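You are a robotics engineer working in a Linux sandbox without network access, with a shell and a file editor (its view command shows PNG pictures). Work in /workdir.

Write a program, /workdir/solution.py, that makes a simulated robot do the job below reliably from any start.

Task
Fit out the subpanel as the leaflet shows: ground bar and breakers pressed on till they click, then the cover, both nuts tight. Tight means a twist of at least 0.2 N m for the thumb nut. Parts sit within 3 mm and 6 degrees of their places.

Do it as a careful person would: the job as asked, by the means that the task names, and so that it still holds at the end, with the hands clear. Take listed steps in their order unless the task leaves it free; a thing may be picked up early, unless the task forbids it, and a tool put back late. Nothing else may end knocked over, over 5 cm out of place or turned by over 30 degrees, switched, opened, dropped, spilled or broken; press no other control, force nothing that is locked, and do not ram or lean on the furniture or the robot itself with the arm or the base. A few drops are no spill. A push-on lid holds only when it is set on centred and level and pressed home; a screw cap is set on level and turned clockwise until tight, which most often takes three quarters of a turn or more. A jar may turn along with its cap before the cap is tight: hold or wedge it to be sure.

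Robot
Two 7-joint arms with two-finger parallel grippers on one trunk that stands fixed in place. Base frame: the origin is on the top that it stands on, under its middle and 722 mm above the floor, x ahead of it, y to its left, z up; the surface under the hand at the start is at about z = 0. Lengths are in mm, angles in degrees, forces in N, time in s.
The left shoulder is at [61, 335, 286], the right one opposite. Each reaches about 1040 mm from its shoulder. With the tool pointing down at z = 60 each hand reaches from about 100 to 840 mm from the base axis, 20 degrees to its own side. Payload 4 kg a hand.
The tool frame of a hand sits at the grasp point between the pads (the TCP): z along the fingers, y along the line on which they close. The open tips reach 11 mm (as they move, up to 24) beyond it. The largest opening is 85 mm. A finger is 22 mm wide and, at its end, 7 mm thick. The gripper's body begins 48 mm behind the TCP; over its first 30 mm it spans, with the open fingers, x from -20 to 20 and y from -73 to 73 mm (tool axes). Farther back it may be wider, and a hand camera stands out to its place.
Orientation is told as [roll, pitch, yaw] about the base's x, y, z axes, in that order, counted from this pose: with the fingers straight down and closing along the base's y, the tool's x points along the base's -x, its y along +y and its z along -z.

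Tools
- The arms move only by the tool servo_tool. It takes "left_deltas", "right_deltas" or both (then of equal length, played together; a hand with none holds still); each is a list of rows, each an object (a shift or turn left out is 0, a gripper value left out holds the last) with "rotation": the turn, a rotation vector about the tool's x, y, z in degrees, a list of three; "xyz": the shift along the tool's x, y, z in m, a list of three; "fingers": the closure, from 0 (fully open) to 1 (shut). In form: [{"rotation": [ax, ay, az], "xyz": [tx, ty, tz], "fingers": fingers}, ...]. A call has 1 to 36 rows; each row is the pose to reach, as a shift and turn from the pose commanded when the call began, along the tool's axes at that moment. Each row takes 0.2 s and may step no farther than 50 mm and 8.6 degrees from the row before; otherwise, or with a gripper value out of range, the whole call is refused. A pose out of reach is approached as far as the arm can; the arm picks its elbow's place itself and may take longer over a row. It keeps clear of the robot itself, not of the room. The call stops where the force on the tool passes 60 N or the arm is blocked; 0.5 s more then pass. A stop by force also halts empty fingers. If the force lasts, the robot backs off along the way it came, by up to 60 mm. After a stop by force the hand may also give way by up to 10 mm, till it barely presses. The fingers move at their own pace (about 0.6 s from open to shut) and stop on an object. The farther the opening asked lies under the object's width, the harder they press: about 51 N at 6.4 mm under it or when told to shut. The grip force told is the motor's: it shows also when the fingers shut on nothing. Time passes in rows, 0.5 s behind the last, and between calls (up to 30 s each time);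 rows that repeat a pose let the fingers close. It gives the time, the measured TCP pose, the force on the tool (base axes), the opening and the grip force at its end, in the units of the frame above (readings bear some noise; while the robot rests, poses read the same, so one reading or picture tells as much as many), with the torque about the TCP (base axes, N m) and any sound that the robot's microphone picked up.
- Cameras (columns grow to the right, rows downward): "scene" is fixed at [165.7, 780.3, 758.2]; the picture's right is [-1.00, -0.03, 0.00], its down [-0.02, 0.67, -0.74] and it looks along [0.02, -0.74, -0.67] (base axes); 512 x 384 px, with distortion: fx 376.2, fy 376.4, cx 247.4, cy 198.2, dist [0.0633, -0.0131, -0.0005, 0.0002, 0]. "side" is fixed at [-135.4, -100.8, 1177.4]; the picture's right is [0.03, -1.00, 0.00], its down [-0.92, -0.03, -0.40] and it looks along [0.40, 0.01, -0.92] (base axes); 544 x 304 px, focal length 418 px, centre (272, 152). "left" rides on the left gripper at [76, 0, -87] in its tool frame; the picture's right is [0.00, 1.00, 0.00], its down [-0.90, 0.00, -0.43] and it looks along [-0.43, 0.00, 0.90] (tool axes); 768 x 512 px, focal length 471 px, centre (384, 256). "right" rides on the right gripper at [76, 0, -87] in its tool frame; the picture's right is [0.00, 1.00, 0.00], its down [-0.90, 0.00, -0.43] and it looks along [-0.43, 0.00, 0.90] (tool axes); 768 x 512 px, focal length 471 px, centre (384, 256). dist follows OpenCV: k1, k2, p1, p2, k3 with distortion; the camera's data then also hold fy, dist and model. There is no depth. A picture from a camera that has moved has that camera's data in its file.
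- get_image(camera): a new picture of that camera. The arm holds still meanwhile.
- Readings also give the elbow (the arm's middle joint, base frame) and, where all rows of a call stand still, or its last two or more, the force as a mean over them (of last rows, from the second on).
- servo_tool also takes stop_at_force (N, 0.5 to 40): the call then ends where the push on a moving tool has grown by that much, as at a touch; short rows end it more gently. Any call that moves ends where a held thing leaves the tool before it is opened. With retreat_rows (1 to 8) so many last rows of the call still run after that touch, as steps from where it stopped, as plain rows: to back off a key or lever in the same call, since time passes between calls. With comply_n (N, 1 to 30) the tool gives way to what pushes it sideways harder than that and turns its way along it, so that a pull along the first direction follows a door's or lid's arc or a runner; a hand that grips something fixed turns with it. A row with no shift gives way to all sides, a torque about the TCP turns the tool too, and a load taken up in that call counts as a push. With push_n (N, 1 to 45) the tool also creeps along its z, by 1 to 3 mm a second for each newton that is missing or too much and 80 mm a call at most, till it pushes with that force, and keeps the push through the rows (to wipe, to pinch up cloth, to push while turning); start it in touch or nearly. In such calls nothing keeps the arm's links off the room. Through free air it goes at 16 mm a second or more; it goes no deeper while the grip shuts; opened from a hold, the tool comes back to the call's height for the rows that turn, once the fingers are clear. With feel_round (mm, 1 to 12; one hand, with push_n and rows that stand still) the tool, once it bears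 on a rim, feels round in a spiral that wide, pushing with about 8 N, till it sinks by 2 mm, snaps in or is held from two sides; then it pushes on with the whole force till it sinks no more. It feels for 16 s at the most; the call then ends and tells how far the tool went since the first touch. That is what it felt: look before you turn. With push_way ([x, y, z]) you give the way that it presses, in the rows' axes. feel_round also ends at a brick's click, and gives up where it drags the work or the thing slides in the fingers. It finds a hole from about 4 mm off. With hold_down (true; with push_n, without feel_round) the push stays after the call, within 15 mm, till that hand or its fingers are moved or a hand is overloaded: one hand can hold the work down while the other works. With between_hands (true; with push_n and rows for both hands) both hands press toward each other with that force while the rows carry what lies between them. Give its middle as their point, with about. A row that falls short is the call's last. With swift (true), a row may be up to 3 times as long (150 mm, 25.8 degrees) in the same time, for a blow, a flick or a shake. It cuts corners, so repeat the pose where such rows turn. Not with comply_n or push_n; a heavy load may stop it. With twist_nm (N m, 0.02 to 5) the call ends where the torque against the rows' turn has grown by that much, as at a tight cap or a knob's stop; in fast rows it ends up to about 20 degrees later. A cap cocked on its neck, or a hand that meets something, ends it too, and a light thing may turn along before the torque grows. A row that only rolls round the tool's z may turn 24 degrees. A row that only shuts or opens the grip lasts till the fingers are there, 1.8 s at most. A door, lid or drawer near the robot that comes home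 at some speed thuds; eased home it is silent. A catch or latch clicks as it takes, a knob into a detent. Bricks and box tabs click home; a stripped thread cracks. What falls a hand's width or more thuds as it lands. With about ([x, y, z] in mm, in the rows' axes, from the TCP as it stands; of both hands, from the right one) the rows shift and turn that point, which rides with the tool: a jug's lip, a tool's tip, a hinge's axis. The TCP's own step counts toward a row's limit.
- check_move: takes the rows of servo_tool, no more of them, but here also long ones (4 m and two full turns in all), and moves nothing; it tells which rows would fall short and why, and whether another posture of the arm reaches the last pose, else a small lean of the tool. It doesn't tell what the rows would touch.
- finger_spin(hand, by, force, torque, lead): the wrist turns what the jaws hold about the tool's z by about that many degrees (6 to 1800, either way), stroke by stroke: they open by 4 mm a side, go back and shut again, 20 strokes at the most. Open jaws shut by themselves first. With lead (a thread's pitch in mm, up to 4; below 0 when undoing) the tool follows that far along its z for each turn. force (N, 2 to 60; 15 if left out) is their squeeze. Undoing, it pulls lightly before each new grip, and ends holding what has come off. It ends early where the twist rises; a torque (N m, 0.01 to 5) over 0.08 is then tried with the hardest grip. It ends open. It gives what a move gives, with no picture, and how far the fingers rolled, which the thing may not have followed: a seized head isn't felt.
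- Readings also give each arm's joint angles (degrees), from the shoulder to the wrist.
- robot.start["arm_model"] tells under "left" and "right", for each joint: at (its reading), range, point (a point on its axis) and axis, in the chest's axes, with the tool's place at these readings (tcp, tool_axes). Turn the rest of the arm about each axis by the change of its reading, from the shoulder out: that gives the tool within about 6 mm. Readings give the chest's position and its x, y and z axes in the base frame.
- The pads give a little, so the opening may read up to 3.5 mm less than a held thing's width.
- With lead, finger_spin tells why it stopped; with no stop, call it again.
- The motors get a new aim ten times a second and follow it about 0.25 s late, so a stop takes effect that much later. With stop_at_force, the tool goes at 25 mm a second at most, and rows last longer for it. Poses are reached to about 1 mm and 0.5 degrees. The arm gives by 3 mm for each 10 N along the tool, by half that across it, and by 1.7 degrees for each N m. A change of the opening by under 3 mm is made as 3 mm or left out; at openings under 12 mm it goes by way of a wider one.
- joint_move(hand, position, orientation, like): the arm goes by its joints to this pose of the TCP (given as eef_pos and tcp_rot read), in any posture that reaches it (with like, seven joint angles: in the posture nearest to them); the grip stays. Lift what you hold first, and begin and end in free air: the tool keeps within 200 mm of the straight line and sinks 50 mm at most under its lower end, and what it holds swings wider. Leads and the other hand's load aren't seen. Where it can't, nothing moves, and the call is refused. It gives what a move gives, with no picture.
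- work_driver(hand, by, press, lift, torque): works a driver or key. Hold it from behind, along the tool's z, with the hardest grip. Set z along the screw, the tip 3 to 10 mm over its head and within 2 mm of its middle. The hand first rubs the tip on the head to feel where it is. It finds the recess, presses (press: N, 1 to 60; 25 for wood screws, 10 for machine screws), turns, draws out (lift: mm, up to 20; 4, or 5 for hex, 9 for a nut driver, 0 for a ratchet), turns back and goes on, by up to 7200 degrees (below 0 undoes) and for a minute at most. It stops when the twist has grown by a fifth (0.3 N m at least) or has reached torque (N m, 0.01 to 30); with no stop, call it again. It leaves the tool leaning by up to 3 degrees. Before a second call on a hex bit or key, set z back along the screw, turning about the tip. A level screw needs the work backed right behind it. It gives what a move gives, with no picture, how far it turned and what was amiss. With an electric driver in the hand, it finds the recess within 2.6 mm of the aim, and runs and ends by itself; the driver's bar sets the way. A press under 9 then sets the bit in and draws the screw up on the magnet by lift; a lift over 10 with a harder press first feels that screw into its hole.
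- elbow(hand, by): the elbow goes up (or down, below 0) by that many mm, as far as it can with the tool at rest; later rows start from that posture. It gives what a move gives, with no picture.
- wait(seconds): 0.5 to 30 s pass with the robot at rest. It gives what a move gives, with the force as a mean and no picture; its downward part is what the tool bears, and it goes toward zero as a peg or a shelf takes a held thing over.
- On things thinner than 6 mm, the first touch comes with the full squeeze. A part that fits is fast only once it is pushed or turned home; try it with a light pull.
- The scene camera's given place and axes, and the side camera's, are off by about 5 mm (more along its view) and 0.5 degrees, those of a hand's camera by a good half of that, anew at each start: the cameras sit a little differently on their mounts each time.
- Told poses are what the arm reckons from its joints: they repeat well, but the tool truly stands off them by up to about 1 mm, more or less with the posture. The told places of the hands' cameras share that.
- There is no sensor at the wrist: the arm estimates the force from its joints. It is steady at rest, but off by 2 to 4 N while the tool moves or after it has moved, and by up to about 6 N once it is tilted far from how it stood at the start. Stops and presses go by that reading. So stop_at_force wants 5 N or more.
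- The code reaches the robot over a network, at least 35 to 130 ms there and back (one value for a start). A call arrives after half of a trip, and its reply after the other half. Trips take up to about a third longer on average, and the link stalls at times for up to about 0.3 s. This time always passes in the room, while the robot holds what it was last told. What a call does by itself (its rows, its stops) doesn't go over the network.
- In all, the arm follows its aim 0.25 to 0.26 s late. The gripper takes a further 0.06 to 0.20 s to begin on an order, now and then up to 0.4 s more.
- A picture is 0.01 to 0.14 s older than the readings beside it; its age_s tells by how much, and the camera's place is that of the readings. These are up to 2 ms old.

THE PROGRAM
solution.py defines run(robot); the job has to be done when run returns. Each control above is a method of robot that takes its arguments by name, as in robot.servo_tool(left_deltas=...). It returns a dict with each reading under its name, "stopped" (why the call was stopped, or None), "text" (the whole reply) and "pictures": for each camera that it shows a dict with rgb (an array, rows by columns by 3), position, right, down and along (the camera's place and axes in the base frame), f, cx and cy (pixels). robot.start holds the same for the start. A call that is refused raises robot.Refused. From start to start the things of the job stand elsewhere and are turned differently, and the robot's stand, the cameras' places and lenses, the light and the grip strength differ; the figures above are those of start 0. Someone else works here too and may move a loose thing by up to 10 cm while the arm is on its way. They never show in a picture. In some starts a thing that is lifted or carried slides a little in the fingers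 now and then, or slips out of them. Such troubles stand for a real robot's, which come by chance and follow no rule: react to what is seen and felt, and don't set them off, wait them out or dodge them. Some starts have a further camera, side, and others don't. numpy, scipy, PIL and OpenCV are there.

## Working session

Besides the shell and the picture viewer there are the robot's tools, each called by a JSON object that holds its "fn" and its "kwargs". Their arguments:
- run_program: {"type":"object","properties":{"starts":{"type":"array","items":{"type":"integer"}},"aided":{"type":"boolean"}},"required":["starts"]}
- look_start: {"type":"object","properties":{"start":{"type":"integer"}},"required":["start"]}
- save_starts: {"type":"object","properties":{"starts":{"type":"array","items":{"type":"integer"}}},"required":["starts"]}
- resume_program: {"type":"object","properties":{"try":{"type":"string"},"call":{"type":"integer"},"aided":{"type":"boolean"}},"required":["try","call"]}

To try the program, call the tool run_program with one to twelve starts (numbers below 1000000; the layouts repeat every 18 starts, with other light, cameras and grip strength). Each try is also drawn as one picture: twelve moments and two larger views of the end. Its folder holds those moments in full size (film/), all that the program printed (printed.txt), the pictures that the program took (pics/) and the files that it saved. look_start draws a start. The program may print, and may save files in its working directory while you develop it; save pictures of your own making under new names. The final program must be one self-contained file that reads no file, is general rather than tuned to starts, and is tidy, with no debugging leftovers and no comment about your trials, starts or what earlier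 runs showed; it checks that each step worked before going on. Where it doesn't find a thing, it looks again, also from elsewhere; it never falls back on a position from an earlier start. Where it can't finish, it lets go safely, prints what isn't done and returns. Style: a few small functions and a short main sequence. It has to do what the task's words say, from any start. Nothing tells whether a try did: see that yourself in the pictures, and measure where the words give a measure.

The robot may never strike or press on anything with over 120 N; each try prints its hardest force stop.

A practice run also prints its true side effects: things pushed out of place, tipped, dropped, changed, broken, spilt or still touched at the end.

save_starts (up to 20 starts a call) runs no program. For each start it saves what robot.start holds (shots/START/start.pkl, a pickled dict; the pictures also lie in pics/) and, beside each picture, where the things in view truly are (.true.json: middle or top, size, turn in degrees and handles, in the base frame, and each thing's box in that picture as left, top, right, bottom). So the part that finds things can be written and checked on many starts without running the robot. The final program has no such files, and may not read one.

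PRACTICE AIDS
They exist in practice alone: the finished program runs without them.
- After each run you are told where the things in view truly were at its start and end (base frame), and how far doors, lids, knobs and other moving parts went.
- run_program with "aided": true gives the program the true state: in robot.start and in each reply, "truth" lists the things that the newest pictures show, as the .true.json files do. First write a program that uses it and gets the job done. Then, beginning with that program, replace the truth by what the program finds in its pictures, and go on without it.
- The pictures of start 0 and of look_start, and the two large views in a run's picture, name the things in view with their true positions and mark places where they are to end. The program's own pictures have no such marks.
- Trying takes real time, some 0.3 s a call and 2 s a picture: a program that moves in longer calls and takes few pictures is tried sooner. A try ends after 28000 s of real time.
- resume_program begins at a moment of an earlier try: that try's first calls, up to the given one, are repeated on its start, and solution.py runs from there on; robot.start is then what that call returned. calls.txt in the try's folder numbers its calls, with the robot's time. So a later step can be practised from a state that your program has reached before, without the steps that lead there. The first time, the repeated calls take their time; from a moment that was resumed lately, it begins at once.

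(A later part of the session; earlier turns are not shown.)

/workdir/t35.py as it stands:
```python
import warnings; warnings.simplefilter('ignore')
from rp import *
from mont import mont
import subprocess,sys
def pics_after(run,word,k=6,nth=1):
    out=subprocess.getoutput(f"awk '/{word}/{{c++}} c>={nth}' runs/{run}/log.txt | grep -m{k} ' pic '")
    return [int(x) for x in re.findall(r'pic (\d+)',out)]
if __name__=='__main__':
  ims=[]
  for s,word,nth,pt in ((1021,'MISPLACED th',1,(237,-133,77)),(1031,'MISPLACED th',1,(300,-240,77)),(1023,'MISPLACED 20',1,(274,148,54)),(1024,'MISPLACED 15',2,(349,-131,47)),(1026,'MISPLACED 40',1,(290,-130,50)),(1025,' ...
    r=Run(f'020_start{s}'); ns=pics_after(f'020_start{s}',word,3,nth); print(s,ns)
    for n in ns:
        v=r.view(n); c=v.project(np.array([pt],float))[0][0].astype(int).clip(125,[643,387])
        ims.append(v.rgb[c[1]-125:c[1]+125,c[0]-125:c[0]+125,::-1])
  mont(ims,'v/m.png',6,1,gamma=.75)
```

```bash
cd /workdir; cat src/i_job*.py
```

```text
# ---------------------------------------------------------------- handling a part

def look_at_held(bench, hand):
    """Measures how the thing sits in the fingers, in which it can slide and swing."""
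    view, held, tool = bench.picture(hand), hand.held, hand.pose
    model, slips = held.kind.model, np.array([3, 1, 3, 2, 5, 2])
    place, met, _ = fit([view], model, tool @ held.place, slips * [.1, 1, .1, .3, .1, .3], tool, (10, 6, 3))
    if met < .78 or norm(at(place, model.middle) - at(tool @ held.place, model.middle)) > 2.5:
        fits = [fit([view], model, tool @ pose(x, 0, z, pitch=swing) @ held.place, slips, tool, (20, 12, 6, 3))
                for x, z, swing in product((-12, -6, 0, 6, 12), (0, 7), (-12, 0, 12))]
        outward = [found for found in fits if (inv(tool) @ found[0] @ inv(held.place))[2, 3] > -3]
        place, met, _ = max([(place, met + .06, None)] + outward, key=lambda found: found[1])
    if met < .38:
        raise Setback(f'the {held.kind.name} cannot be made out in the fingers')
    held.place = inv(tool) @ place


def look_again(bench, hand, thing, postures):
    """Goes to a posture above the thing and makes sure that it still lies there."""
    planned = thing.place
    bench.go(hand, postures)
    if thing not in bench.recognise(bench.picture(hand)) and thing in bench.loose:
        view = bench.view_of(hand, thing.middle, 330)
        if view and thing not in bench.recognise(view) and thing in bench.loose:
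            bench.lose(thing)
        bench.go(hand, postures)
    if thing not in bench.loose or norm(step_between(planned, thing.place)) > 20:
        raise Setback(f'the {thing.kind.name} does not lie as expected')


def pick(bench, hand, thing, grasp, spare):
    """Takes the thing from above, and lifts it."""
    site, name = site_of(bench, thing, spare), thing.kind.name
    gripping, lifted, back = site.tools(grasp)
    bench.misses[hand, grasp] += 1
    if site.room(Space(hand.arm, bench.obstacles(thing, site.inside), site.opening(grasp)), grasp) < -2:
        raise Setback(f'there is no room to take the {name} this way')
    hand.open(site.opening(grasp))
    hand.reach(back)
    hand.slide(gripping, stride=5, stop_at_force=10)
    if norm(step_between(hand.pose, gripping)) < 4:
        hand.open(0)
    if abs(hand.width - grasp.width) > 4.5:
        hand.open(site.opening(grasp))
        bench.doubt(thing)
        raise Setback(f'the fingers missed the {name}')
    bench.loose.remove(thing)
    hand.held, hand.planned = Thing(thing.kind, inv(hand.pose) @ thing.place), grasp
    hand.reach(lifted, stride=12)
    bench.misses.clear()
    hand.draw_in()
    look_at_held(bench, hand)


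def drag(bench, hand, thing, touch, shift):
    """Sets the shut fingers on a thing, presses lightly and slides it along."""
    touching, _, back = site_of(bench, thing).tools(touch)
    hand.reach(back)
    hand.slide(pose(z=-6) @ touching, stride=4, stop_at_force=8)
    hand.slide(shift @ hand.aim, stride=3, push_n=10, push_way=(-hand.aim[2, :3]).tolist())
    thing.place = shift @ thing.place
    bench.lose(thing)
    hand.rise()


def lower(hand, place, pauses):
    """Lowers the held thing to the place till it bears, truing it up at the heights given."""
    tool = place @ inv(hand.held.place)
    if norm(step_between(hand.aim, tool)[3:]) > 18:
        raise Setback(f'the {hand.held.kind.name} has swung round in the fingers')
    hand.reach(pose(z=hand.height_over(place)) @ tool)
    height = hand.aim[2, 3] - tool[2, 3]
    for pause in [pause for pause in pauses if pause < height] + [-4]:
        if hand.slide(pose(z=pause - height) @ hand.aim, stride=4 if pause > 0 else 2, stop_at_force=8)['stopped']:
            return
        height = pause
        if pause > 0:
            hand.settle(place)


def draw_back(hand, kind, grasp):
    """Takes the open hand away from a thing that it held by this grasp."""
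    hand.slide(Site(kind, hand.pose @ inv(grasp.tool), []).tools(grasp)[2], stride=10)


def let_go(hand, spare):
    """Takes the push off the held thing, opens and draws back."""
    hand.slide(pose(z=hand.pose[2, 3] - hand.aim[2, 3]) @ hand.aim)
    kind, grasp, hand.held = hand.held.kind, hand.grasp(), None
    hand.open(hand.width + spare)
    draw_back(hand, kind, grasp)


def set_down(bench, hand, place):
    look_at_held(bench, hand)
    lower(hand, place, (12,))
    if hand.height_over(place) > 7:
        bench.rest.append(peg(*place[:2, 3], 30, (0, 30)))
        raise Setback('something is in the way on the bench')
    bench.loose.append(Thing(hand.held.kind, place))
    let_go(hand, ROOMY)


def descend(hand, seat, proud):
    """Lowers the held part till it is so near its seat, or till a light push shows that it truly bears."""
    height = np.inf
    while proud < hand.height_over(seat) < height - 2:
        lower(hand, seat, (66, 19))
        if (height := hand.height_over(seat)) > proud:
            hand.bear_down()


def insert(bench, hand, seat, proud):
    """Brings the held part to within so many mm above its seat.

    It feels round where it catches on its seat, and tries beside where it catches higher up. A part
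    that seems only a little too high may have slid in the fingers, so it is first looked at again.
    """
    start = hand.pose
    for attempt, aside in enumerate((0, 0, 1.2, -1.2, 2, -2)):
        look_at_held(bench, hand)
        descend(hand, seat @ pose(aside), proud)
        for feeling in ({'feel_round': 2}, {}, {'feel_round': 3}, {}):
            if (proud if attempt else 10) < hand.height_over(seat) < 40:
                hand.bear_down(**feeling)
        if hand.height_over(seat) <= proud:
            return
        hand.lift(start[2, 3] - hand.pose[2, 3] + 6)
    raise Setback(f'the {hand.held.kind.name} does not go into its place')


def press(bench, hand, latched):
    """Presses straight down, harder and harder, till so many parts are latched."""
    resting = hand.force
    for _ in range(12):
        if bench.latched() < latched and hand.force[2] < 50:
            hand.slide(pose(*.08 * (hand.force - resting)[:2], -2.2) @ hand.aim, stride=1.5)


def press_home(bench, hand, seat):
    latched, sounds = bench.latched(), bench.sounds.copy()
    insert(bench, hand, seat, 5.5)
    press(bench, hand, latched + 1)
    if not {'snap', 'click'} & set(bench.sounds - sounds):
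        raise Setback(f'the {hand.held.kind.name} did not click')
    let_go(hand, CRAMPED)


def press_again(bench, thing, latched):
    """Presses on a fitted part with shut fingers."""
    site = Site(thing.kind, thing.place, thing.kind.pressing)
    for grasp, hand in product(site.grasps, bench.hands):
        above = site.tools(grasp)[1]
        if len(postures := hand.arm.postures(above)) and len(hand.arm.postures(site.tools(grasp)[0])):
            bench.park(bench.other(hand))
            hand.open(0)
            bench.go(hand, postures)
            hand.slide(pose(z=-3) @ site.tools(grasp)[0], stride=4, stop_at_force=8)
            press(bench, hand, latched)
            return hand.reach(above)


def secure(bench):
    """If a part was heard to pop out, presses on the fitted ones, those near the latest first."""
    parts = [thing for thing in bench.fitted if thing.kind.pressing]
    covered = any(thing.kind is COVER for thing in bench.fitted)
    for thing in sorted(parts, key=lambda thing: norm(thing.middle - bench.fitted[-1].middle)):
        if bench.latched() < len(parts) and not (covered and thing.kind is BAR):
            press_again(bench, thing, len(parts))
    if bench.latched() < len(parts):
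        bench.sounds['pop'] -= len(parts) - bench.latched()
        bench.faults.append('a part popped out and did not click in again')
    return True


def lay_on(bench, hand, seat):
    insert(bench, hand, seat, 3)
    let_go(hand, CRAMPED)


NUT_RUN = 1700                              # a nut that binds before it has turned so far is not down
NUT_WIDTH, NUT_CLEAR = 26, 34


def swing_room(hand, space, tool, centre, way):
    """How far the tool can swing about a stud: clockwise if the way is 1, the other way if it is -1."""
    angles = hand.angles[None]
    for degrees in range(0, 100, 10):
        angles, reached = hand.arm.follow(angles, swung(tool, centre, way * degrees))
        if not reached[0] or space.room(angles)[0] < 0:
            return degrees - 10
    return degrees


def plan_strokes(bench, hand, centre):
    """Where the strokes on a nut begin, and their length; the fingertips stay above the breakers' noses."""
    space = Space(hand.arm, MAST + bench.walls + bench.leaflet + bench.other(hand).solids(), NUT_CLEAR)
    closing, plans = unit(hand.pose[:3, 1] * [1, 1, 0]), []
    for lean in range(-15, 16, 5):
        tool = grasp_pair(centre + 11 * Z, closing, turn(closing, lean) @ -Z, NUT_WIDTH, lean)[0].tool
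        ahead, behind = (swing_room(hand, space, tool, centre, way) for way in (1, -1))
        span = min(ahead + behind, 120)
        start = swung(tool, centre, -(behind - (ahead + behind - span) / 2))
        plans.append((min(span, 80) - 3 * abs(lean), start, span))
    return max(plans, key=lambda plan: plan[0])[1:]


def wind(hand, centre, start, span, most):
    """Turns a nut stroke by stroke, by so many degrees at most; returns after how many it stalls, or inf."""
    turned = stalls = 0
    while turned < most and stalls < 4:
        hand.reach(start)
        hand.open(0)
        if abs(hand.width - NUT_WIDTH) > 4.5:
            raise Setback('the thumb nut is not on its stud')
        gone = abs(hand.swing(centre, span))
        hand.open(NUT_CLEAR)
        turned, stalls = turned + gone, (stalls + 1) * (gone < min(40, abs(span) - 1))
    return turned if stalls == 4 else np.inf


def screw_on(bench, hand, seat):
    """Sets the nut on its stud and turns it tight; one that binds too early is backed off and started anew."""
    insert(bench, hand, seat, 10)
    centre = seat[:3, 3]
    start, span = plan_strokes(bench, hand, centre)
    if span < 30:
        raise Setback('there is no room to turn the thumb nut')
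    hand.held = None
    hand.open(NUT_CLEAR)
    hand.aim = hand.pose
    for _ in range(3):
        if NUT_RUN < (turned := wind(hand, centre, start, span, 3000)) < np.inf:
            break
        if turned <= NUT_RUN:
            wind(hand, centre, swung(start, centre, span), -span, NUT_RUN + 360)
    else:
        bench.faults.append('a thumb nut is not tight')
    hand.rise()


# ---------------------------------------------------------------- the job

STEPS = ([(BAR, [pose(0, 50, 2.5, yaw) for yaw in (0, 180)], press_home)]
         + [(BREAKERS[colour], [pose(np.mean(slot_span(slot)), -26, 16)], press_home)
            for slot, colour in SLOT_COLOURS.items()]
         + [(COVER, [pose(z=66)], lay_on)]
         + [(NUT, [pose(side * STUD_X, 0, 68)], screw_on) for side in (-1, 1)])


def choose(bench, kind, seats):
    """A planner and its next move: for the handiest part of this kind, or else one that makes room to take it."""
    parts = sorted((thing for thing in bench.loose if thing.kind is kind),
                   key=lambda thing: norm(thing.middle - bench.box[:3, 3]))
    parts = [part for part in parts if part.askew] or parts
    planners = [Planner(bench, part, [bench.box @ seat for seat in seats]) for part in parts]
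    for spare, stops, planner in product((ROOMY, NARROW, CRAMPED), range(4), planners):
        if move := planner.next_move(stops, spare):
            return planner, move
    for part, planner in zip(parts, planners):
        for thing in sorted(bench.loose, key=lambda thing: norm(thing.middle - part.middle))[1:]:
            near = norm(thing.middle - part.middle) < 130 and bench.in_box(thing) == bench.in_box(part)
            if near and thing.kind is not COVER:
                if move := (mover := Planner(bench, thing, [])).next_move(1, ROOMY):
                    return mover, move
        if (kind is BAR or abs(part.place[2, 2]) < .5) and (move := planner.drag_move()):
            return planner, move
        bench.lose(part)
    raise Impasse(f'no {kind.name} can be reached' if parts else f'no {kind.name} is to be seen')


def advance(bench, kind, seats, fasten):
    """Takes a part one move on toward its seat; tells whether it is now fitted."""
    bench.search(kind)
    planner, (_, hand, grasp, site, end) = choose(bench, kind, seats)
    bench.park(bench.other(hand))
    hand.open(site.opening(grasp))
    look_again(bench, hand, planner.thing, planner.option(hand, site, grasp)[2])
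    if not grasp.width:
        drag(bench, hand, planner.thing, grasp, end.place @ inv(site.place))
        return False
    pick(bench, hand, planner.thing, grasp, site.spare)
    postures, seated = planner.option(hand, end, hand.grasp())[1], end in planner.seats
    if postures is None and seated:
        raise Setback(f'the {kind.name} sits askew in the fingers')
    bench.go(hand, planner.option(hand, end, grasp)[1] if postures is None else postures)
    if seated:
        seat = hand.box @ inv(bench.box) @ end.place
        fasten(bench, hand, seat)
        bench.fitted.append(Thing(kind, seat))
        bench.wanted.remove(kind)
    else:
        set_down(bench, hand, end.place)
    return seated


def put_aside(bench, hand):
    """Sets the held thing down on a free spot of the bench, or where it is if none can be reached."""
    planner = Planner(bench, Thing(hand.held.kind, hand.pose @ hand.held.place), [])
    options = (planner.option(hand, site, grasp)[1] for grasp in (hand.grasp(), hand.planned)
               for sites in planner.stops for site in sites if grasp.suits(site.place))
    for postures in islice((postures for postures in options if postures is not None), 3):
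        with suppress(Impasse):
            bench.go(hand, postures)
            break
    hand.slide(pose(z=-hand.pose[2, 3]) @ hand.aim, stride=5, stop_at_force=8)
    bench.clues.append(hand.pose[:3, 3])
    let_go(hand, ROOMY)


def recover(bench):
    """Gets both hands empty and up in free air."""
    for hand in bench.hands * 4:
        with suppress(Setback):
            if hand.held:
                hand.open(0)
            if hand.held and hand.width < 4:
                bench.clues.append(hand.pose[:3, 3])
                hand.held = None
            hand.rise()
            if hand.held:
                put_aside(bench, hand)


def persist(bench, step, *arguments):
    """Repeats a step till it tells that it is done, setback after setback, as long as there is hope."""
    patience, reason = 24, 'it takes too many moves'
    while patience > 0 and not any(hand.held for hand in bench.hands):
        patience -= 1
        try:
            if step(bench, *arguments):
                return
        except Setback as setback:
            print(f'Setback: {setback}.')
            patience, reason = patience - 6 * isinstance(setback, Impasse), setback
            recover(bench)
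    raise Setback(reason)


def run(robot):
    bench = Bench(robot, [kind for kind, _, _ in STEPS])
    try:
        persist(bench, Bench.survey)
        for kind, seats, fasten in STEPS:
            persist(bench, advance, kind, seats, fasten)
            persist(bench, secure)
    except Setback as setback:
        recover(bench)
        bench.faults += [str(setback), 'not fitted: ' + ', '.join(kind.name for kind in bench.wanted)]
    print('Not done: ' + '; '.join(bench.faults) if bench.faults else 'The subpanel is fitted out.')
    for hand in bench.hands:
        with suppress(Setback):
            bench.park(hand)
```

```bash
cd /workdir; cat src/e_kinds*.py; cat t37.py; cat build.sh
```

```text
# ---------------------------------------------------------------- finding and gripping each sort of thing

ALL_ROUND = np.arange(-165, 181, 15)


class Grasp:
    """A way to hold a thing: the tool's pose in the thing's frame, and the width between the pads."""

    def __init__(self, tool, width, lean=0):
        self.tool, self.width, self.lean = tool, width, lean

    def suits(self, place):
        """Whether it comes from above, with the pads side by side, at a thing in this place."""
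        _, closing, way = place[2, :3] @ self.tool[:3, :3]
        return way < -.47 and abs(closing) < .6


def grasp_pair(tip, closing, way, width, lean):
    """The two grasps, half a turn apart, that bring the fingertips to this point from this way."""
    return [Grasp(frame(np.c_[sign * np.cross(closing, way), sign * closing, way], tip - tip_reach(width) * way),
                  width, abs(lean)) for sign in (1, -1)]


def grasps(solids, centre, room, closing, width, leans=ALL_ROUND):
    """Grasps through a centre, as deep as the palm and the room for the fingertips around it allow."""
    corners = np.vstack([rings.reshape(-1, 3) for rings, _ in solids]) - centre
    body, pads, found = Body(solids), skin_points(fingers(width + 6)[:2], 4), []
    for lean in leans:
        way = turn(closing, lean) @ (Y if closing[2] else -Z)
        ahead = np.abs(way) > .1
        spare = np.subtract(room, 11 * np.abs(np.cross(closing, way)))[ahead] / np.abs(way[ahead])
        depth = min(*spare, 52 + (corners @ way).min(), 12)
        found += grasp_pair(centre + depth * way, closing, way, width, lean)
    return [grasp for grasp in found if body.distance(at(grasp.tool, pads)).min() > 0]


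class Kind:
    """A sort of thing: its shape, the ways it rests, and its cues, of which the first serves on the bare bench."""

    def __init__(self, name, solids, rests, cues, hull=None, yaws=24, spread=(8, 8, 0, 0, 0, 10)):
        self.name, self.model, self.hull = name, Model(solids), hull or solids[:3]
        self.cues, self.spread = cues, spread
        self.sketch = self.model                    # the shape without details that blur away
        self.yaws = np.arange(yaws) * 360 / yaws
        self.skin = skin_points(self.hull, 30)
        self.rests = [self.raised(pose(pitch=pitch, roll=roll) @ pose(*-self.model.middle), 0)
                      for pitch, roll in rests]
        self.fitting, self.carrying = [], []        # grasps that also serve at the seat, and others
        self.awkward, self.corners = [], []         # grasps for cramped places, and off the middle for the worst
        self.pressing = []                          # ways to set the shut fingers on it

    def raised(self, place, height):
        """The place shifted so that the thing's lowest point is at this height."""
        return pose(z=height - at(place, self.model.corners)[:, 2].min()) @ place

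    def match(self, view, guess):
        """A guess refined in the view, and how well it matches there, from 0 to 1."""
        place, met, _ = fit([view], self.model, guess, self.spread, reaches=(10, 5, 2))
        return place, met * overlap(view, self.model, place)[0]

    def find_at(self, view, pixel):
        """The place that best explains a patch of this kind's colour, and how well."""
        guesses = []
        for rest, yaw in product(self.rests, self.yaws):
            place = pose(yaw=yaw) @ rest
            anchor = at(place, self.cues[0].anchor)
            place = pose(*view.at_height(pixel[None], anchor[2])[0] - anchor) @ place
            guesses.append(overlap(view, self.model, place, play=2))
        guesses.sort(key=lambda guess: -guess[0])
        guesses = [overlap(view, self.model, place, play=3) for _, place in guesses[:5]]
        matches = [self.match(view, place) for score, place in guesses if score > .68]
        return max(matches, key=lambda match: match[1], default=(None, 0))

    def odds(self, views, support, places, blur):
        """How well each place explains the views; -1 where the thing would float or sink into its support."""
        edges = self.sketch.points[::len(self.sketch.points) // 80]
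        gaps = support.distance(edges @ places[:, :3, :3].swapaxes(1, 2) + places[:, None, :3, 3]).min(1)
        borne, scores = (gaps > -6) & (gaps < 14), np.full(len(places), -1.)
        scores[borne] = np.mean([likeness(view, self.sketch, places[borne], blur) for view in views], 0)
        return scores

    def find_askew(self, views, support, anchor, points):
        """The likeliest place, any way up, that has the anchor near one of the points, and its score."""
        dice, centre = np.random.default_rng(0), pose(*self.model.middle)
        turns = Rotation.random(len(points), dice).as_matrix()
        places = [frame(*place) for place in zip(turns, points)] @ pose(*np.negative(anchor))
        for size in (5, 5, 4, 3, 2.2, 1.6, 1.1, .7, .4, .2):
            batches = np.array_split(places, len(places) // 500)
            scores = np.concatenate([self.odds(views, support, batch, .8 + size) for batch in batches])
            best = places[np.argsort(-scores)[:int(20 + 100 * size)]]
            steps = dice.normal(0, size, (4000, 6)) * dice.random((4000, 1)) * [1.2, 1.2, 1.2, 3, 3, 3]
            places = best[np.arange(4000) % len(best)] @ centre @ [screw(step) for step in steps] @ inv(centre)
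        return best[0], scores.max()


def breaker_kind(name, colour, label):
    solids = breaker(colour)
    kind = Kind(name, solids, [(0, 0), (90, 0), (-90, 0), (0, 90), (0, -90)], [Cue(label, 40, 3000, (0, -6.5, 68))])
    half = kind.model.high[0]
    kind.fitting = grasps(solids, (0, 0, 56), (99, 99, 7), Y, 42, (0, 8, -8))
    kind.pressing = [grasp for lean in (0, 8, -8) for grasp in grasp_pair((0, 14, 62), X, turn(Y, lean) @ -Z, 0, lean)]
    for closing, width in ((Y, 72), (X, 2 * half)):
        kind.carrying += grasps(solids, (0, 0, 26), (half - 3, 33, 23), closing, width)
        kind.awkward += grasps(solids, (0, 0, 26), (half - 3, 33, 23), closing, width, ALL_ROUND + 7.5)
    for y, z in product((-24, 24), (12, 36)):
        kind.corners += grasps(solids, (0, y, z), (9, 9, 9), X, 2 * half)
    for z, width in ((12, 72), (36, 72), (55, 42)):
        kind.corners += grasps(solids, (0, 0, z), (min(half - 3, 9), 99, 6), Y, width)
    for shoulder in (-35, 35):
        kind.carrying += grasps(solids, (0, shoulder, 24), (half - 3, 11, 99), Z, 48)
    return kind


def bar_kind():
    solids = bar()
    kind = Kind('ground bar', solids, [(0, 0), (90, 0), (-90, 0), (0, 96), (0, -96), (0, 180)],
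                [Cue(GREEN, 100, 4500, (0, 0, 6)), Cue(WHITE, 500, 4500, (0, 0, 30), 5)], solids[:2])
    kind.sketch = Model(kind.hull)
    kind.fitting = grasps(kind.hull, (0, 0, 27), (57, 99, 4), Y, 12, (0, 8, -8))
    kind.pressing = grasp_pair((0, 0, 32), X, -Z, 0, 0)
    for height, room, closing, width in ((22, (57, 99, 7), Y, 12), (16, (57, 5, 99), Z, 32)):
        kind.carrying += grasps(kind.hull, (0, 0, height), room, closing, width)
        kind.awkward += grasps(kind.hull, (0, 0, height), room, closing, width, ALL_ROUND + 7.5)
        for x in (-22, 22, -44, 44):
            kind.corners += grasps(kind.hull, (x, 0, height), (12, *room[1:]), closing, width)
    return kind


def nut_kind():
    kind = Kind('thumb nut', nut(), [(0, 0), (0, 90), (120, 90), (240, 90), (0, 180)],
                [Cue((BLACK, DARK), 280, 1400, (0, 0, 10), pixels) for pixels in (3, 23)], [block(13, 13, (0, 18))], 12)
    for spin, lean in product(turn(Z, range(0, 180, 30)), [5, -5, 10, -10, *ALL_ROUND]):
        way = turn(Y, lean) @ -Z
        room = np.array([10.5, 0, 3.5 if way[2] > 0 else 5.5 if abs(lean) < 15 else 9])
        tip = 12 * Z + np.sign(way.round(3)) * (room - 11 * np.abs(np.cross(Y, way)))
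        (kind.fitting if abs(lean) < 15 else kind.carrying).extend(
            grasp_pair(spin @ tip, spin @ Y, spin @ way, 26, lean))
    return kind


def cover_kind():
    solids = cover()
    kind = Kind('cover', solids, [(0, 0)], [Cue((GREEN, RED, BLUE), 1500, 6000, (0, 36.5, 2))],
                [block(145, 85, (0, 2)), solids[-1]], 72, (8, 8, 8, 4, 4, 4))
    kind.fitting = grasps(solids[-1:], (0, 11.8, 15), (99, 99, 7.5), Y, 12, (0, 15, -15))
    for closing, width in ((Y, 12), (X, 59)):
        kind.carrying += grasps(solids[-1:], (0, 11.8, 15), (99, 99, 10), closing, width, range(-50, 51, 10))
    return kind


BREAKERS = {'green': breaker_kind('40 A breaker', 'green', GREEN),
            'red': breaker_kind('20 A breaker', 'red', RED),
            'blue': breaker_kind('15 A breaker', 'blue', BLUE)}
BAR, NUT, COVER = bar_kind(), nut_kind(), cover_kind()
BOX = Kind('box', box(), [(0, 0)], [Cue(BLACK, 7000, 35000, (0, -26, 15))], box_hull(), 60)


def find_leaflet(views, box_place):
    """The leaflet's place behind the box: where its board hides the bench and its surround does not."""
    xs, ys = np.linspace(-195, 195, 7), np.linspace(15, 280, 6)
    board = at(LEAFLET_BOARD, [(x, y, 0) for x, y in product(xs, ys)])
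    surround = np.vstack([at(LEAFLET_BOARD, [(x, y, 0) for x, y in product((-250, -225, 225, 250), ys[:4])]),
                          list(product(xs, (-110, -130), [0]))])
    points, woody = np.vstack([board, surround]), np.arange(len(board) + len(surround)) >= len(board)
    best, dice = np.array([0, 370, 0.]), np.random.default_rng(0)
    for scale in (1, .4, .15, .06):
        tries = best + dice.normal(0, scale * np.array([150, 80, 10]), (1200, 3))
        places = [box_place @ pose(x, y, 0, yaw) for x, y, yaw in tries]
        spread, votes = np.vstack([at(place, points) for place in places]), 0
        for view in views:
            pixels, depth = view.project(spread)
            agrees = (view.label_at(pixels) == WOOD) == np.tile(woody, len(tries))
            votes = votes + np.where(agrees, 1, -2) * view.shows(pixels, depth)
        winner = votes.reshape(len(tries), -1).sum(1).argmax()
        best = tries[winner]
    return places[winner]


def find_top(views):
    """Corners of an area that is surely bench: the hull of the largest patch that all views show as wood."""
    grid = np.stack(np.meshgrid(np.arange(-300, 1200, 6), np.arange(-1000, 1000, 6), [0.]), 3)[:, :, 0]
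    wood, other = False, False
    for view in views:
        pixels, depth = view.project(grid.reshape(-1, 3))
        shown, woody = view.shows(pixels, depth) & (depth < 900), view.label_at(pixels) == WOOD
        wood, other = wood | shown & woody, other | shown & ~woody
    mask = cv2.erode((wood & ~other).reshape(grid.shape[:2]).astype(np.uint8), np.ones((3, 3)))
    _, patches, stats, _ = cv2.connectedComponentsWithStats(mask)
    largest = patches == 1 + stats[1:, cv2.CC_STAT_AREA].argmax()
    return cv2.convexHull(np.float32(grid[largest][:, :2]))[:, 0]
import os; os.environ['OMP_NUM_THREADS']=os.environ['OPENBLAS_NUM_THREADS']='1'
from t35 import *
import time
B=L.BREAKERS
C={1008:(L.BAR,'MISPLACED gr',1,(364,-113,20)),1014:(L.BAR,'MISPLACED gr',1,(348,119,21)),1016:(L.BAR,'slipped',1,(580,50,21)),1012:(L.NUT,'MISPLACED th',1,(309,-7,77)),1018:(L.NUT,'MISPLACED th',1,(283,-164,91)),
1013:(B['blue'],'MISPLACED 15',1,(348,-284,38)),1019:(B['red'],'MISPLACED 20',1,(258,-274,40)),1011:(L.COVER,'MISPLACED co',1,0),1017:(L.COVER,'MISPLACED co',1,0),1009:(B['green'],'MISPLACED 40',1,(296,-106,57)),1015:(B['green'],'MISPLACED 40',1,(323,103,69)),
1023:(B['red'],'MISPLACED 20',1,(274,148,54)),1024:(B['blue'],'MISPLACED 15',2,(349,-131,47)),1026:(B['green'],'MISPLACED 40',1,0),1021:(L.NUT,'MISPLACED th',1,(237,-133,77)),1031:(L.NUT,'MISPLACED th',1,(242,-87,77)),
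1025:(L.BAR,'MISPLACED gr',1,0),1027:(L.BAR,'MISPLACED gr',1,(367,-144,21)),1029:(L.BAR,'MISPLACED gr',1,(363,-275,16)),1028:(B['blue'],'MISPLACED 20',1,'no blue loose in box')}
_a=L.Kind.find_askew; out=[]
def fa(self,views,support,anchor,points):
    r=_a(self,views,support,anchor,points); out.append(f"{'D' if len(points)>2e4 else 'c'}{len(views)}:{r[1]:.2f}"); return r
L.Kind.find_askew=fa
for s in map(int,sys.argv[1:]):
    kind,word,nth,truth=C[s]; run=f"0{19+(s>=1020)}_start{s}"; ns=pics_after(run,word,3,nth)
    r=Run(run); views=[r.view(n) for n in ns]; b=r.bench; k=len(b.loose); t=time.time(); out.clear()
    b.recognise_askew(views,kind)
    print(s,kind.name,'truth',truth,'found',[six(t.place@L.pose(*kind.model.middle)).tolist() for t in b.loose[k:]],*out,f'{time.time()-t:.0f}s',flush=True)
cd /workdir; cat src/[a-i]_*.py > lib.py; if [ "$1" = final ]; then cp lib.py solution.py; else cat lib.py src/z_dev.py $@ > solution.py; fi
```

```bash
cd /workdir; cat src/g_bench*.py; cat src/z_dev.py
```

```text
# ---------------------------------------------------------------- knowing the bench

NEAR_ROOM = np.array([(x, side * y) for x, y in ((540, 252), (312, 480), (-300, 480)) for side in (-1, 1)])
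SURVEY = [(330, 130), (680, 160), (380, 520), (60, 560), (40, 140)]     # mirrored for the right hand
ROUND_BOX = [((100, 30), 400, 90), ((-90, -30), 250, 180), ((-100, 30), 400, 270), ((90, -30), 250, 0)]
ASKEW_MATCH, FAIR_MATCH, GOOD_MATCH, SURE_MATCH = .3, .42, .52, .62


class Thing:
    def __init__(self, kind, place, score=1., askew=False):
        self.kind, self.place, self.score = kind, place, score
        self.askew = askew                  # it does not lie flat on the bench

    @property
    def middle(self):
        return at(self.place, self.kind.model.middle)

    def solids(self):
        return placed(self.kind.hull, self.place)


def solids_of(things):
    return [solid for thing in things for solid in thing.solids()]


def walls_round(points, yaws):
    """Walls, facing these ways, round points on the bench."""
    return [block(((points @ pose(yaw=yaw)[:2, 0]).max(), 3000), 3000, 3000, place=pose(yaw=yaw)) for yaw in yaws]


def camera_tools(target, distance, lean):
    """Tool poses from which the camera looks at the target, leaning by so much."""
    return [pose(*target, yaw=bearing, pitch=lean) @ pose(z=distance) @ DOWN @ pose(yaw=roll) @ inv(CAMERA)
            for bearing, roll in product(range(0, 360, 30), (0, 90, 180, 270) if lean else (0,))]


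class Bench:
    """The two hands, and what they have seen."""

    def __init__(self, robot, parts):
        readings, self.sounds = dict(robot.start), Counter()
        self.hands = [Hand(robot, side, readings, self.sounds) for side in ('left', 'right')]
        self.misses = Counter()             # tries to take a part since the last that worked, by hand and grasp
        self.wanted = list(parts)           # the kinds of the parts that are not fitted yet
        self.loose, self.fitted, self.leaflet = [], [], []
        self.top = None                     # corners of the bench top
        self.walls = walls_round(NEAR_ROOM, range(0, 360, 45))
        self.clues = []                     # points near which parts went missing
        self.bearing = 0                    # from where the latest search began to look
        self.rest = []                      # the room that the cover's rest may take
        self.box = None
        self.faults = []                    # what is not as it should be

    def other(self, hand):
        return self.hands[hand is self.hands[0]]

    def latched(self):
        """How many parts have clicked in and not popped out again."""
        return self.sounds['snap'] + self.sounds['click'] - self.sounds['pop']

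    def inset(self, point):
        """How far a point lies inside the edges of the bench top."""
        return cv2.pointPolygonTest(self.top, (float(point[0]), float(point[1])), True)

    def spots(self, margin, spacing=30):
        """A grid of points on the bench top, so far from its edges."""
        grid = product(range(-90, 1000, spacing), range(-810, 900, spacing), [8.])
        return np.array([spot for spot in grid if self.inset(spot) > margin])

    def fixtures(self, inside=False):
        box = [] if self.box is None else placed(BOX.hull if inside else CLOSED_BOX, self.box)
        return self.leaflet + box + solids_of(self.fitted)

    def in_box(self, thing):
        return bool((np.abs(at(inv(self.box), thing.middle)[:2]) < (145, 85)).all())

    def obstacles(self, without=None, inside=False):
        loose = solids_of(thing for thing in self.loose if thing is not without)
        return MAST + self.walls + self.fixtures(inside) + loose

    def space(self, hand, margin=25):
        """The room for long moves, which keep well above the bench."""
        floor = block(3000, 3000, 290 if self.box is None else 55)
        obstacles = self.obstacles() + self.other(hand).solids() + [floor]
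        return Space(hand.arm, obstacles, hand.width, hand.held.solids() if hand.held else (), margin)

    def go(self, hand, postures):
        """Moves the arm to the easiest of these postures to which there is a way."""
        spaces = [self.space(hand, margin) for margin in (25, 8)]
        for space, posture in product(spaces, postures[np.argsort(hand.effort(postures))][:3]):
            for detour in range(3):
                if not (stops := space.route(hand.angles, posture, detour)):
                    break
                with suppress(Refusal):
                    return hand.travel(space.flattened(stops) if hand.held and not detour else stops)
        raise Impasse(f'the {hand.side} arm found no free way')

    def park(self, hand):
        if np.abs(hand.angles - REST_POSTURE)[:6].max() > 15:
            self.go(hand, np.r_[REST_POSTURE[:6], np.clip(hand.angles[6], -120, 120)][None])

    def picture(self, hand):
        picture = hand.call('get_image', camera=hand.side)['pictures'][hand.side]
        in_the_way = MAST + self.other(hand).solids() + hand.arm.links(hand.angles)[:3]
        return View(picture, hand, in_the_way + placed(fingers(hand.width), hand.pose))

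    def view_of(self, hand, target, distance, heading=None):
        """A picture of the target, with the camera standing out toward the heading; or None."""
        self.park(self.other(hand))
        if hand.width < FULL_OPEN - 5:
            hand.open(FULL_OPEN)
        space = self.space(hand)
        for lean in (0, 15, 30, 42):
            tools = [tool for tool in camera_tools(target, distance / np.cos(np.radians(lean)), lean)
                     if tool[2, 2] < -.4 and (heading is None or at(pose(yaw=-heading), tool[:3, 0])[0] > .6)]
            postures = np.vstack([np.zeros((0, 7))] + [hand.arm.postures(tool) for tool in tools])
            if len(postures) and (room := space.room(postures)).max() > 10:
                with suppress(Setback):
                    self.go(hand, postures[room > 10])
                    return self.picture(hand)
        return None

    def recognise(self, view):
        """Brings the loose things up to date: checks those known, looks for others, returns those seen."""
        view = view.behind(self.fixtures())
        seen = [thing for thing in list(self.loose) if thing.askew or self.confirm(view, thing)]
        view = view.behind(solids_of(thing for thing in seen if thing.score > SURE_MATCH and thing.kind is not NUT))
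        for kind in dict.fromkeys(self.wanted):
            for pixel in view.blobs(kind.cues[0]):
                place, score = kind.find_at(view, pixel)
                thing = Thing(kind, place, score)
                if score > GOOD_MATCH and self.inset(place[:3, 3]) > -100 and not self.in_box(thing):
                    if outline(view, kind.model, place)[4] > .55:
                        seen.append(self.admit(thing, seen))
        return [thing for thing in self.loose if thing in seen]

    def confirm(self, view, thing):
        """Refines a known thing's place if the view shows it; forgets it if the view shows bare bench."""
        kind = thing.kind
        if outline(view, kind.model, thing.place)[4] > .3:
            view = view.behind(solids_of(other for other in self.loose if other is not thing))
            if outline(view, kind.model, thing.place)[4] > .55:
                place, score = kind.match(view, thing.place)
                if score > FAIR_MATCH:
                    thing.place, thing.score = place, score
                    return True
            if bare(view, kind.model, thing.place):
                self.lose(thing)
        return False

    def lose(self, thing):
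        self.loose.remove(thing)
        self.clues.append(thing.middle)

    def doubt(self, thing):
        """Forgets a thing that lay askew, as no later picture would correct its place."""
        if thing.askew:
            self.lose(thing)

    def admit(self, new, seen):
        """Takes in a thing just found, unless a better match lies there; returns it as it is kept."""
        rivals = [thing for thing in self.loose if norm(thing.middle - new.middle) < 35]
        if any(new.score < min(thing.score, 1 if thing in seen else SURE_MATCH) + .05 for thing in rivals):
            return None
        kept = next((thing for thing in rivals if thing.kind is new.kind), new)
        kept.place, kept.score, kept.askew = new.place, new.score, new.askew
        self.loose = [thing for thing in self.loose if thing not in rivals] + [kept]
        if new.kind is COVER and not self.rest:
            self.rest = [peg(*new.middle[:2], 250, (0, 30))]
        return kept

    def missing(self):
        return list(Counter(self.wanted) - Counter(thing.kind for thing in self.loose))

    def recognise_askew(self, views, kind):
        """Looks for one thing of this kind that lies in the box, on it or against something."""
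        things, dice = MAST + self.leaflet + solids_of(self.loose + self.fitted), np.random.default_rng(self.bearing)
        known, support = Body(things), Body(things + placed(BOX.hull, self.box) + [block(3000, 3000, (-99, 0))])
        hints = [(kind.model.middle, at(self.box, dice.uniform((-130, -70, 15), (130, 70, 95), (200000, 3))))]
        for cue, point in ((cue, point) for cue in kind.cues for point in crossings(views, cue)):
            if known.distance(point) > 0 and all(norm(point - points.mean(0)) > 10 for _, points in hints[1:]):
                hints.append((cue.anchor, dice.normal(point, 4, (12000, 3))))
        matches = [(None, ASKEW_MATCH)]
        for anchor, points in hints:
            if len(showing := [view for view in views if view.shows(*view.project(points[:200])).mean() > .7]) > 1:
                matches.append(kind.find_askew(showing, support, anchor, points))
        if (place := max(matches, key=lambda match: match[1])[0]) is not None:
            self.loose.append(Thing(kind, place, GOOD_MATCH, askew=True))

    def inspect(self, point, sides):
        """Looks for the missing parts round a point, from so many sides."""
        views, self.bearing = [], self.bearing + 47
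        for bearing in self.bearing + np.arange(0, 360, 360 / sides):
            target = at(pose(*point[:2], yaw=bearing), (80 * (sides > 1), 0, 0))
            for hand in sorted(self.hands, key=lambda hand: abs(norm(hand.arm.shoulder - point) - 500)):
                if self.missing() and (view := self.view_of(hand, target, 400)):
                    self.recognise(view)
                    views.append(view)
                    break
        for kind in self.missing():
            self.recognise_askew(views, kind)

    def sweep(self, kinds, origin, sides=1):
        """Looks all over the bench, from a point outward, while parts of these kinds are missing."""
        for spot in sorted(self.spots(0, 230), key=lambda spot: norm(spot - origin)):
            if set(kinds) & set(self.missing()):
                self.inspect(spot, sides)

    def search(self, kind):
        """Looks for missing parts where they last were, and for those of this kind farther and farther off."""
        clues, self.clues, middle = self.clues[::-1][:3], [], self.box[:3, 3]
        for clue in clues:
            self.inspect(clue, 3)
        lacking = all(thing.kind is not kind for thing in self.loose)
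        if clues or lacking:
            if kind in self.missing():
                self.inspect(middle, 3)
            for sides in (1, 3)[:1 + lacking]:
                self.sweep([kind], (clues + [middle])[0], sides)

    def survey(self):
        """Looks over the bench from high up, and finds the box, the leaflet and the parts."""
        for hand in self.hands:
            hand.slide(pose(z=max(0, 400 - hand.pose[2, 3])) @ hand.pose)
        views, boxes = [], []
        for heading in (None, 90, 270):
            for (hand, side), (x, y) in product(zip(self.hands, (1, -1)), SURVEY):
                if view := self.view_of(hand, (x, side * y, 0), 520, heading):
                    views.append(view)
                    boxes += [BOX.find_at(view, pixel) for pixel in view.blobs(BOX.cues[0])]
            self.box, score = max(boxes, key=lambda match: match[1], default=(None, 0))
            if score > GOOD_MATCH:
                break
            self.box = None
        else:
            raise Impasse('the box was not found')
        self.top = find_top(views)
        yaw = np.degrees(np.arctan2(self.box[1, 0], self.box[0, 0]))
        self.walls = walls_round(np.vstack([NEAR_ROOM, self.top]), yaw + np.arange(0, 360, 90))
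        self.leaflet = placed(LEAFLET, find_leaflet([view.behind(self.fixtures()) for view in views], self.box))
        views = [view for hand in self.hands for view in self.calibrate(hand)] + views
        for view in views[::-1]:
            self.recognise(view)
        self.sweep(self.wanted, self.box[:3, 3])
        return True

    def calibrate(self, hand):
        """Measures the camera's mount and the box together, from pictures all round the box."""
        views = []
        for swing in (0, 45, 90):
            for (x, y), distance, heading in ROUND_BOX:
                if view := self.view_of(hand, at(self.box, (x, y, 30)), distance + swing / 2, heading + swing):
                    views.append(view)
            if len(views) > 2:
                hand.box, met, mount = fit([view.behind(self.leaflet) for view in views], BOX.model, self.box,
                                           (5, 5, .3, .05, .05, 1), None, (16, 10, 6, 4, 2, 2), (3, 3, 3, .3, .3, .3))
                if met > SURE_MATCH:
                    hand.mount = hand.mount @ mount
                    self.box = hand.box
                    return views
        raise Impasse(f'the {hand.side} camera could not measure the box')


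# ================================================================ DEV HOOKS
import warnings as _w; _w.simplefilter('ignore')
import os as _os, pickle as _pk, time as _tm, traceback as _tb, builtins as _bi
_L = open('log.txt', 'w'); _S = dict(n=0, call=0, t=0, cpu=_tm.process_time())
np.set_printoptions(suppress=True, linewidth=200)
def log(*a):
    _bi.print(f"{_S['t']:6.0f} c{_S['call']}", *[np.round(x, 2).tolist() if isinstance(x, (np.ndarray, float, np.floating)) else x for x in a], file=_L, flush=True)
def print(*a):
    log('PRINT', *a)
    if 'Setback:' not in a[0]: _bi.print(*a, _S['t'])
    else:
        _S['sb'] = _S.get('sb', 0) + 1
        if _S['sb'] >= MAX_SETBACKS: raise _Abort('setbacks')
class _Abort(Exception): pass
MAX_SETBACKS, MAX_TIME = 14, 3600
try: START = int(_os.getcwd().split('start')[-1].split('_')[0])
except ValueError: START = 0
def _six(P): return np.r_[P[:3, 3], Rotation.from_matrix(P[:3, :3]).as_euler('xyz', degrees=True)].round(1)
_call = Hand.call
def call(self, control, **k):
    if _os.path.exists('/workdir/STOP') or _os.path.exists('STOP'): raise _Abort('stop file')
    try: r = _call(self, control, **k)
    except Setback as e:
        log('   REFUSED', self.side, str(e)[:200], self.angles.round(), np.round(k.get('like', [])), 'w', self.width); _S['call'] += 1; raise
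    _S['t'] = self.readings['time_s']; _S['call'] += 1
    if _S['t'] > MAX_TIME: raise _Abort('time')
    if control == 'joint_move' and r['stopped']: log('   STOPPED at', self.angles, 'for', np.array(k['like']), r['text'][-300:].replace('\n', ' | '))
    if control != 'get_image':
        extra = [l for l in r['text'].split('\n') if 'heard' in l or 'reach' in l or 'roll' in l]
        if 'push_n' in k or control == 'finger_spin':
            extra = [l for l in r['text'].split('\n') if not re.match(r'(left|right|chest|time)[_ ]', l)]
        log('   ', control[:5], self.side[0], _six(self.pose @ DOWN), 'F', self.force, 'T', self.readings[self.side + '_torque'][2], 'w', self.width,
            {a: b for a, b in k.items() if a in ('stop_at_force', 'feel_round', 'push_n', 'twist_nm')} or '', (r['stopped'] or '')[:170], str(extra)[:600] if extra else '')
    return r
Hand.call = call
_picture = Bench.picture
def picture(self, hand):
    v = _picture(self, hand); _S['n'] += 1
    _pk.dump(dict(side=hand.side, readings={k: x for k, x in hand.readings.items() if k not in ('pictures', 'truth', 'arm_model')}, mount=hand.mount, box=self.box, hbox=hand.box,
                  held=hand.held and (hand.held.kind.name, hand.held.place), leaflet=self.leaflet, loose=[(t.kind.name, t.place, t.score) for t in self.loose],
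                  fixed=[(t.kind.name, t.place) for t in self.fitted], top=self.top, walls=self.walls, rest=self.rest), open(f"st{_S['n']:03d}.pkl", 'wb'))
    log('  pic', _S['n'], hand.side); return v
Bench.picture = picture
_recognise = Bench.recognise
def recognise(self, view):
    old = {t: t.place for t in self.loose}; r = _recognise(self, view)
    log('  seen', *[f'{t.kind.name[:4]} {t.score:.2f} d{norm(step_between(old[t], t.place)[:3]):.1f};' for t in r if t in old],
        *[f'NEW {t.kind.name[:4]} {t.score:.2f} {t.middle.round()};' for t in self.loose if t not in old], *[f'GONE {t.kind.name[:4]} {t.middle.round()};' for t in old if t not in self.loose])
    return r
Bench.recognise = recognise
_askew = Kind.find_askew
def find_askew(self, views, support, anchor, points):
    r = _askew(self, views, support, anchor, points); log('  ASKEW', self.name[:4], len(views), len(points), points.mean(0).round(), _six(r[0] @ pose(*self.model.middle)), r[1]); return r
Kind.find_askew = find_askew
_inspect = Bench.inspect
def inspect(self, point, sides):
    if self.missing(): log('INSPECT', point.round(), sides, [k.name[:4] for k in self.missing()])
    _inspect(self, point, sides)
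Bench.inspect = inspect
_fit = fit
def fit(*a, **k):
    r = _fit(*a, **k); _S['met'] = max(r[1], _S.get('met', 0)); return r
_calibrate = Bench.calibrate
def calibrate(self, hand):
    _S['met'] = 0; r = _calibrate(self, hand); log('CALIB', hand.side, _six(hand.box), 'mount', step_between(np.eye(4), hand.mount), _S['met'], len(r)); return r
Bench.calibrate = calibrate
_held = look_at_held
def look_at_held(bench, hand):
    old, name = hand.held.place, hand.held.kind.name[:4]; _S['met'] = 0
    try: _held(bench, hand)
    finally: log('  HELD', name, 'met', _S['met'], 'moved', step_between(np.eye(4), hand.held.place @ inv(old)).round(1))
_choose = choose
def choose(bench, kind, seats):
    t = _tm.process_time(); P, m = r = _choose(bench, kind, seats); c, h, g, a, b = m
    ln = lambda S: int(np.degrees(np.arccos(min(1, -(S.place @ g.tool)[2, 2]))) + .5)
    log('PLAN', P.kind.name, h.side, f'w{g.width:.0f} sp{a.spare} lean {ln(a)}/{ln(b)} cost {c:.0f}', _six(a.place), '->', 'SEAT' if b.inside else '', _six(b.place), f'cpu {_tm.process_time() - t:.0f}'); return r
_lower = lower
def lower(hand, place, *a):
    _lower(hand, place, *a); log('  LOWER', hand.held.kind.name[:4], 'gap', hand.height_over(place), 'off', step_between(place, hand.pose @ hand.held.place).round(1))
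_wind = wind
def wind(hand, centre, start, span, most):
    r = _wind(hand, centre, start, span, most); log('WIND', _six(start @ DOWN), span, most, r); return r
_run = run
def run(robot):
    try: _run(robot)
    except _Abort as e: log('ABORT', str(e)); _bi.print('abort', e)
    except Exception: log(_tb.format_exc()); _bi.print(_tb.format_exc()[-600:])
    log('END cpu', _tm.process_time() - _S['cpu'])
```

```bash
cd /workdir; sh mk.sh; (timeout 550 python t37.py 1028 1017 1009 > /tmp/o_a.txt 2>&1 &); timeout 550 python t37.py 1029 1015 1023 > /tmp/o_b.txt 2>&1; sleep 5; cat /tmp/o_a.txt /tmp/o_b.txt
```

```text
1028 15 A breaker truth no blue loose in box found [[260.5, -125.8, 57.1, -178.0, -40.4, -89.9]] D3:0.48 40s
1017 cover truth 0 found [[293.5, -72.4, 95.5, -0.4, -0.8, -91.8]] D3:0.25 c3:0.62 36s
1009 40 A breaker truth (296, -106, 57) found [[296.2, -105.8, 55.7, -4.1, 88.5, 36.2]] D2:0.44 c3:0.68 42s
1029 ground bar truth (363, -275, 16) found [[363.4, -274.8, 14.9, -84.4, -3.1, 88.5]] D3:0.62 c2:0.17 c3:0.00 c3:0.63 c3:0.57 74s
1015 40 A breaker truth (323, 103, 69) found [[323.6, 103.3, 69.3, -4.2, -9.2, -33.3]] c3:0.51 c3:0.22 18s
1023 20 A breaker truth (274, 148, 54) found [[277.1, 144.4, 55.6, 133.1, -2.3, 67.4]] D3:0.42 c3:0.15 c3:0.08 c3:0.24 58s
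```

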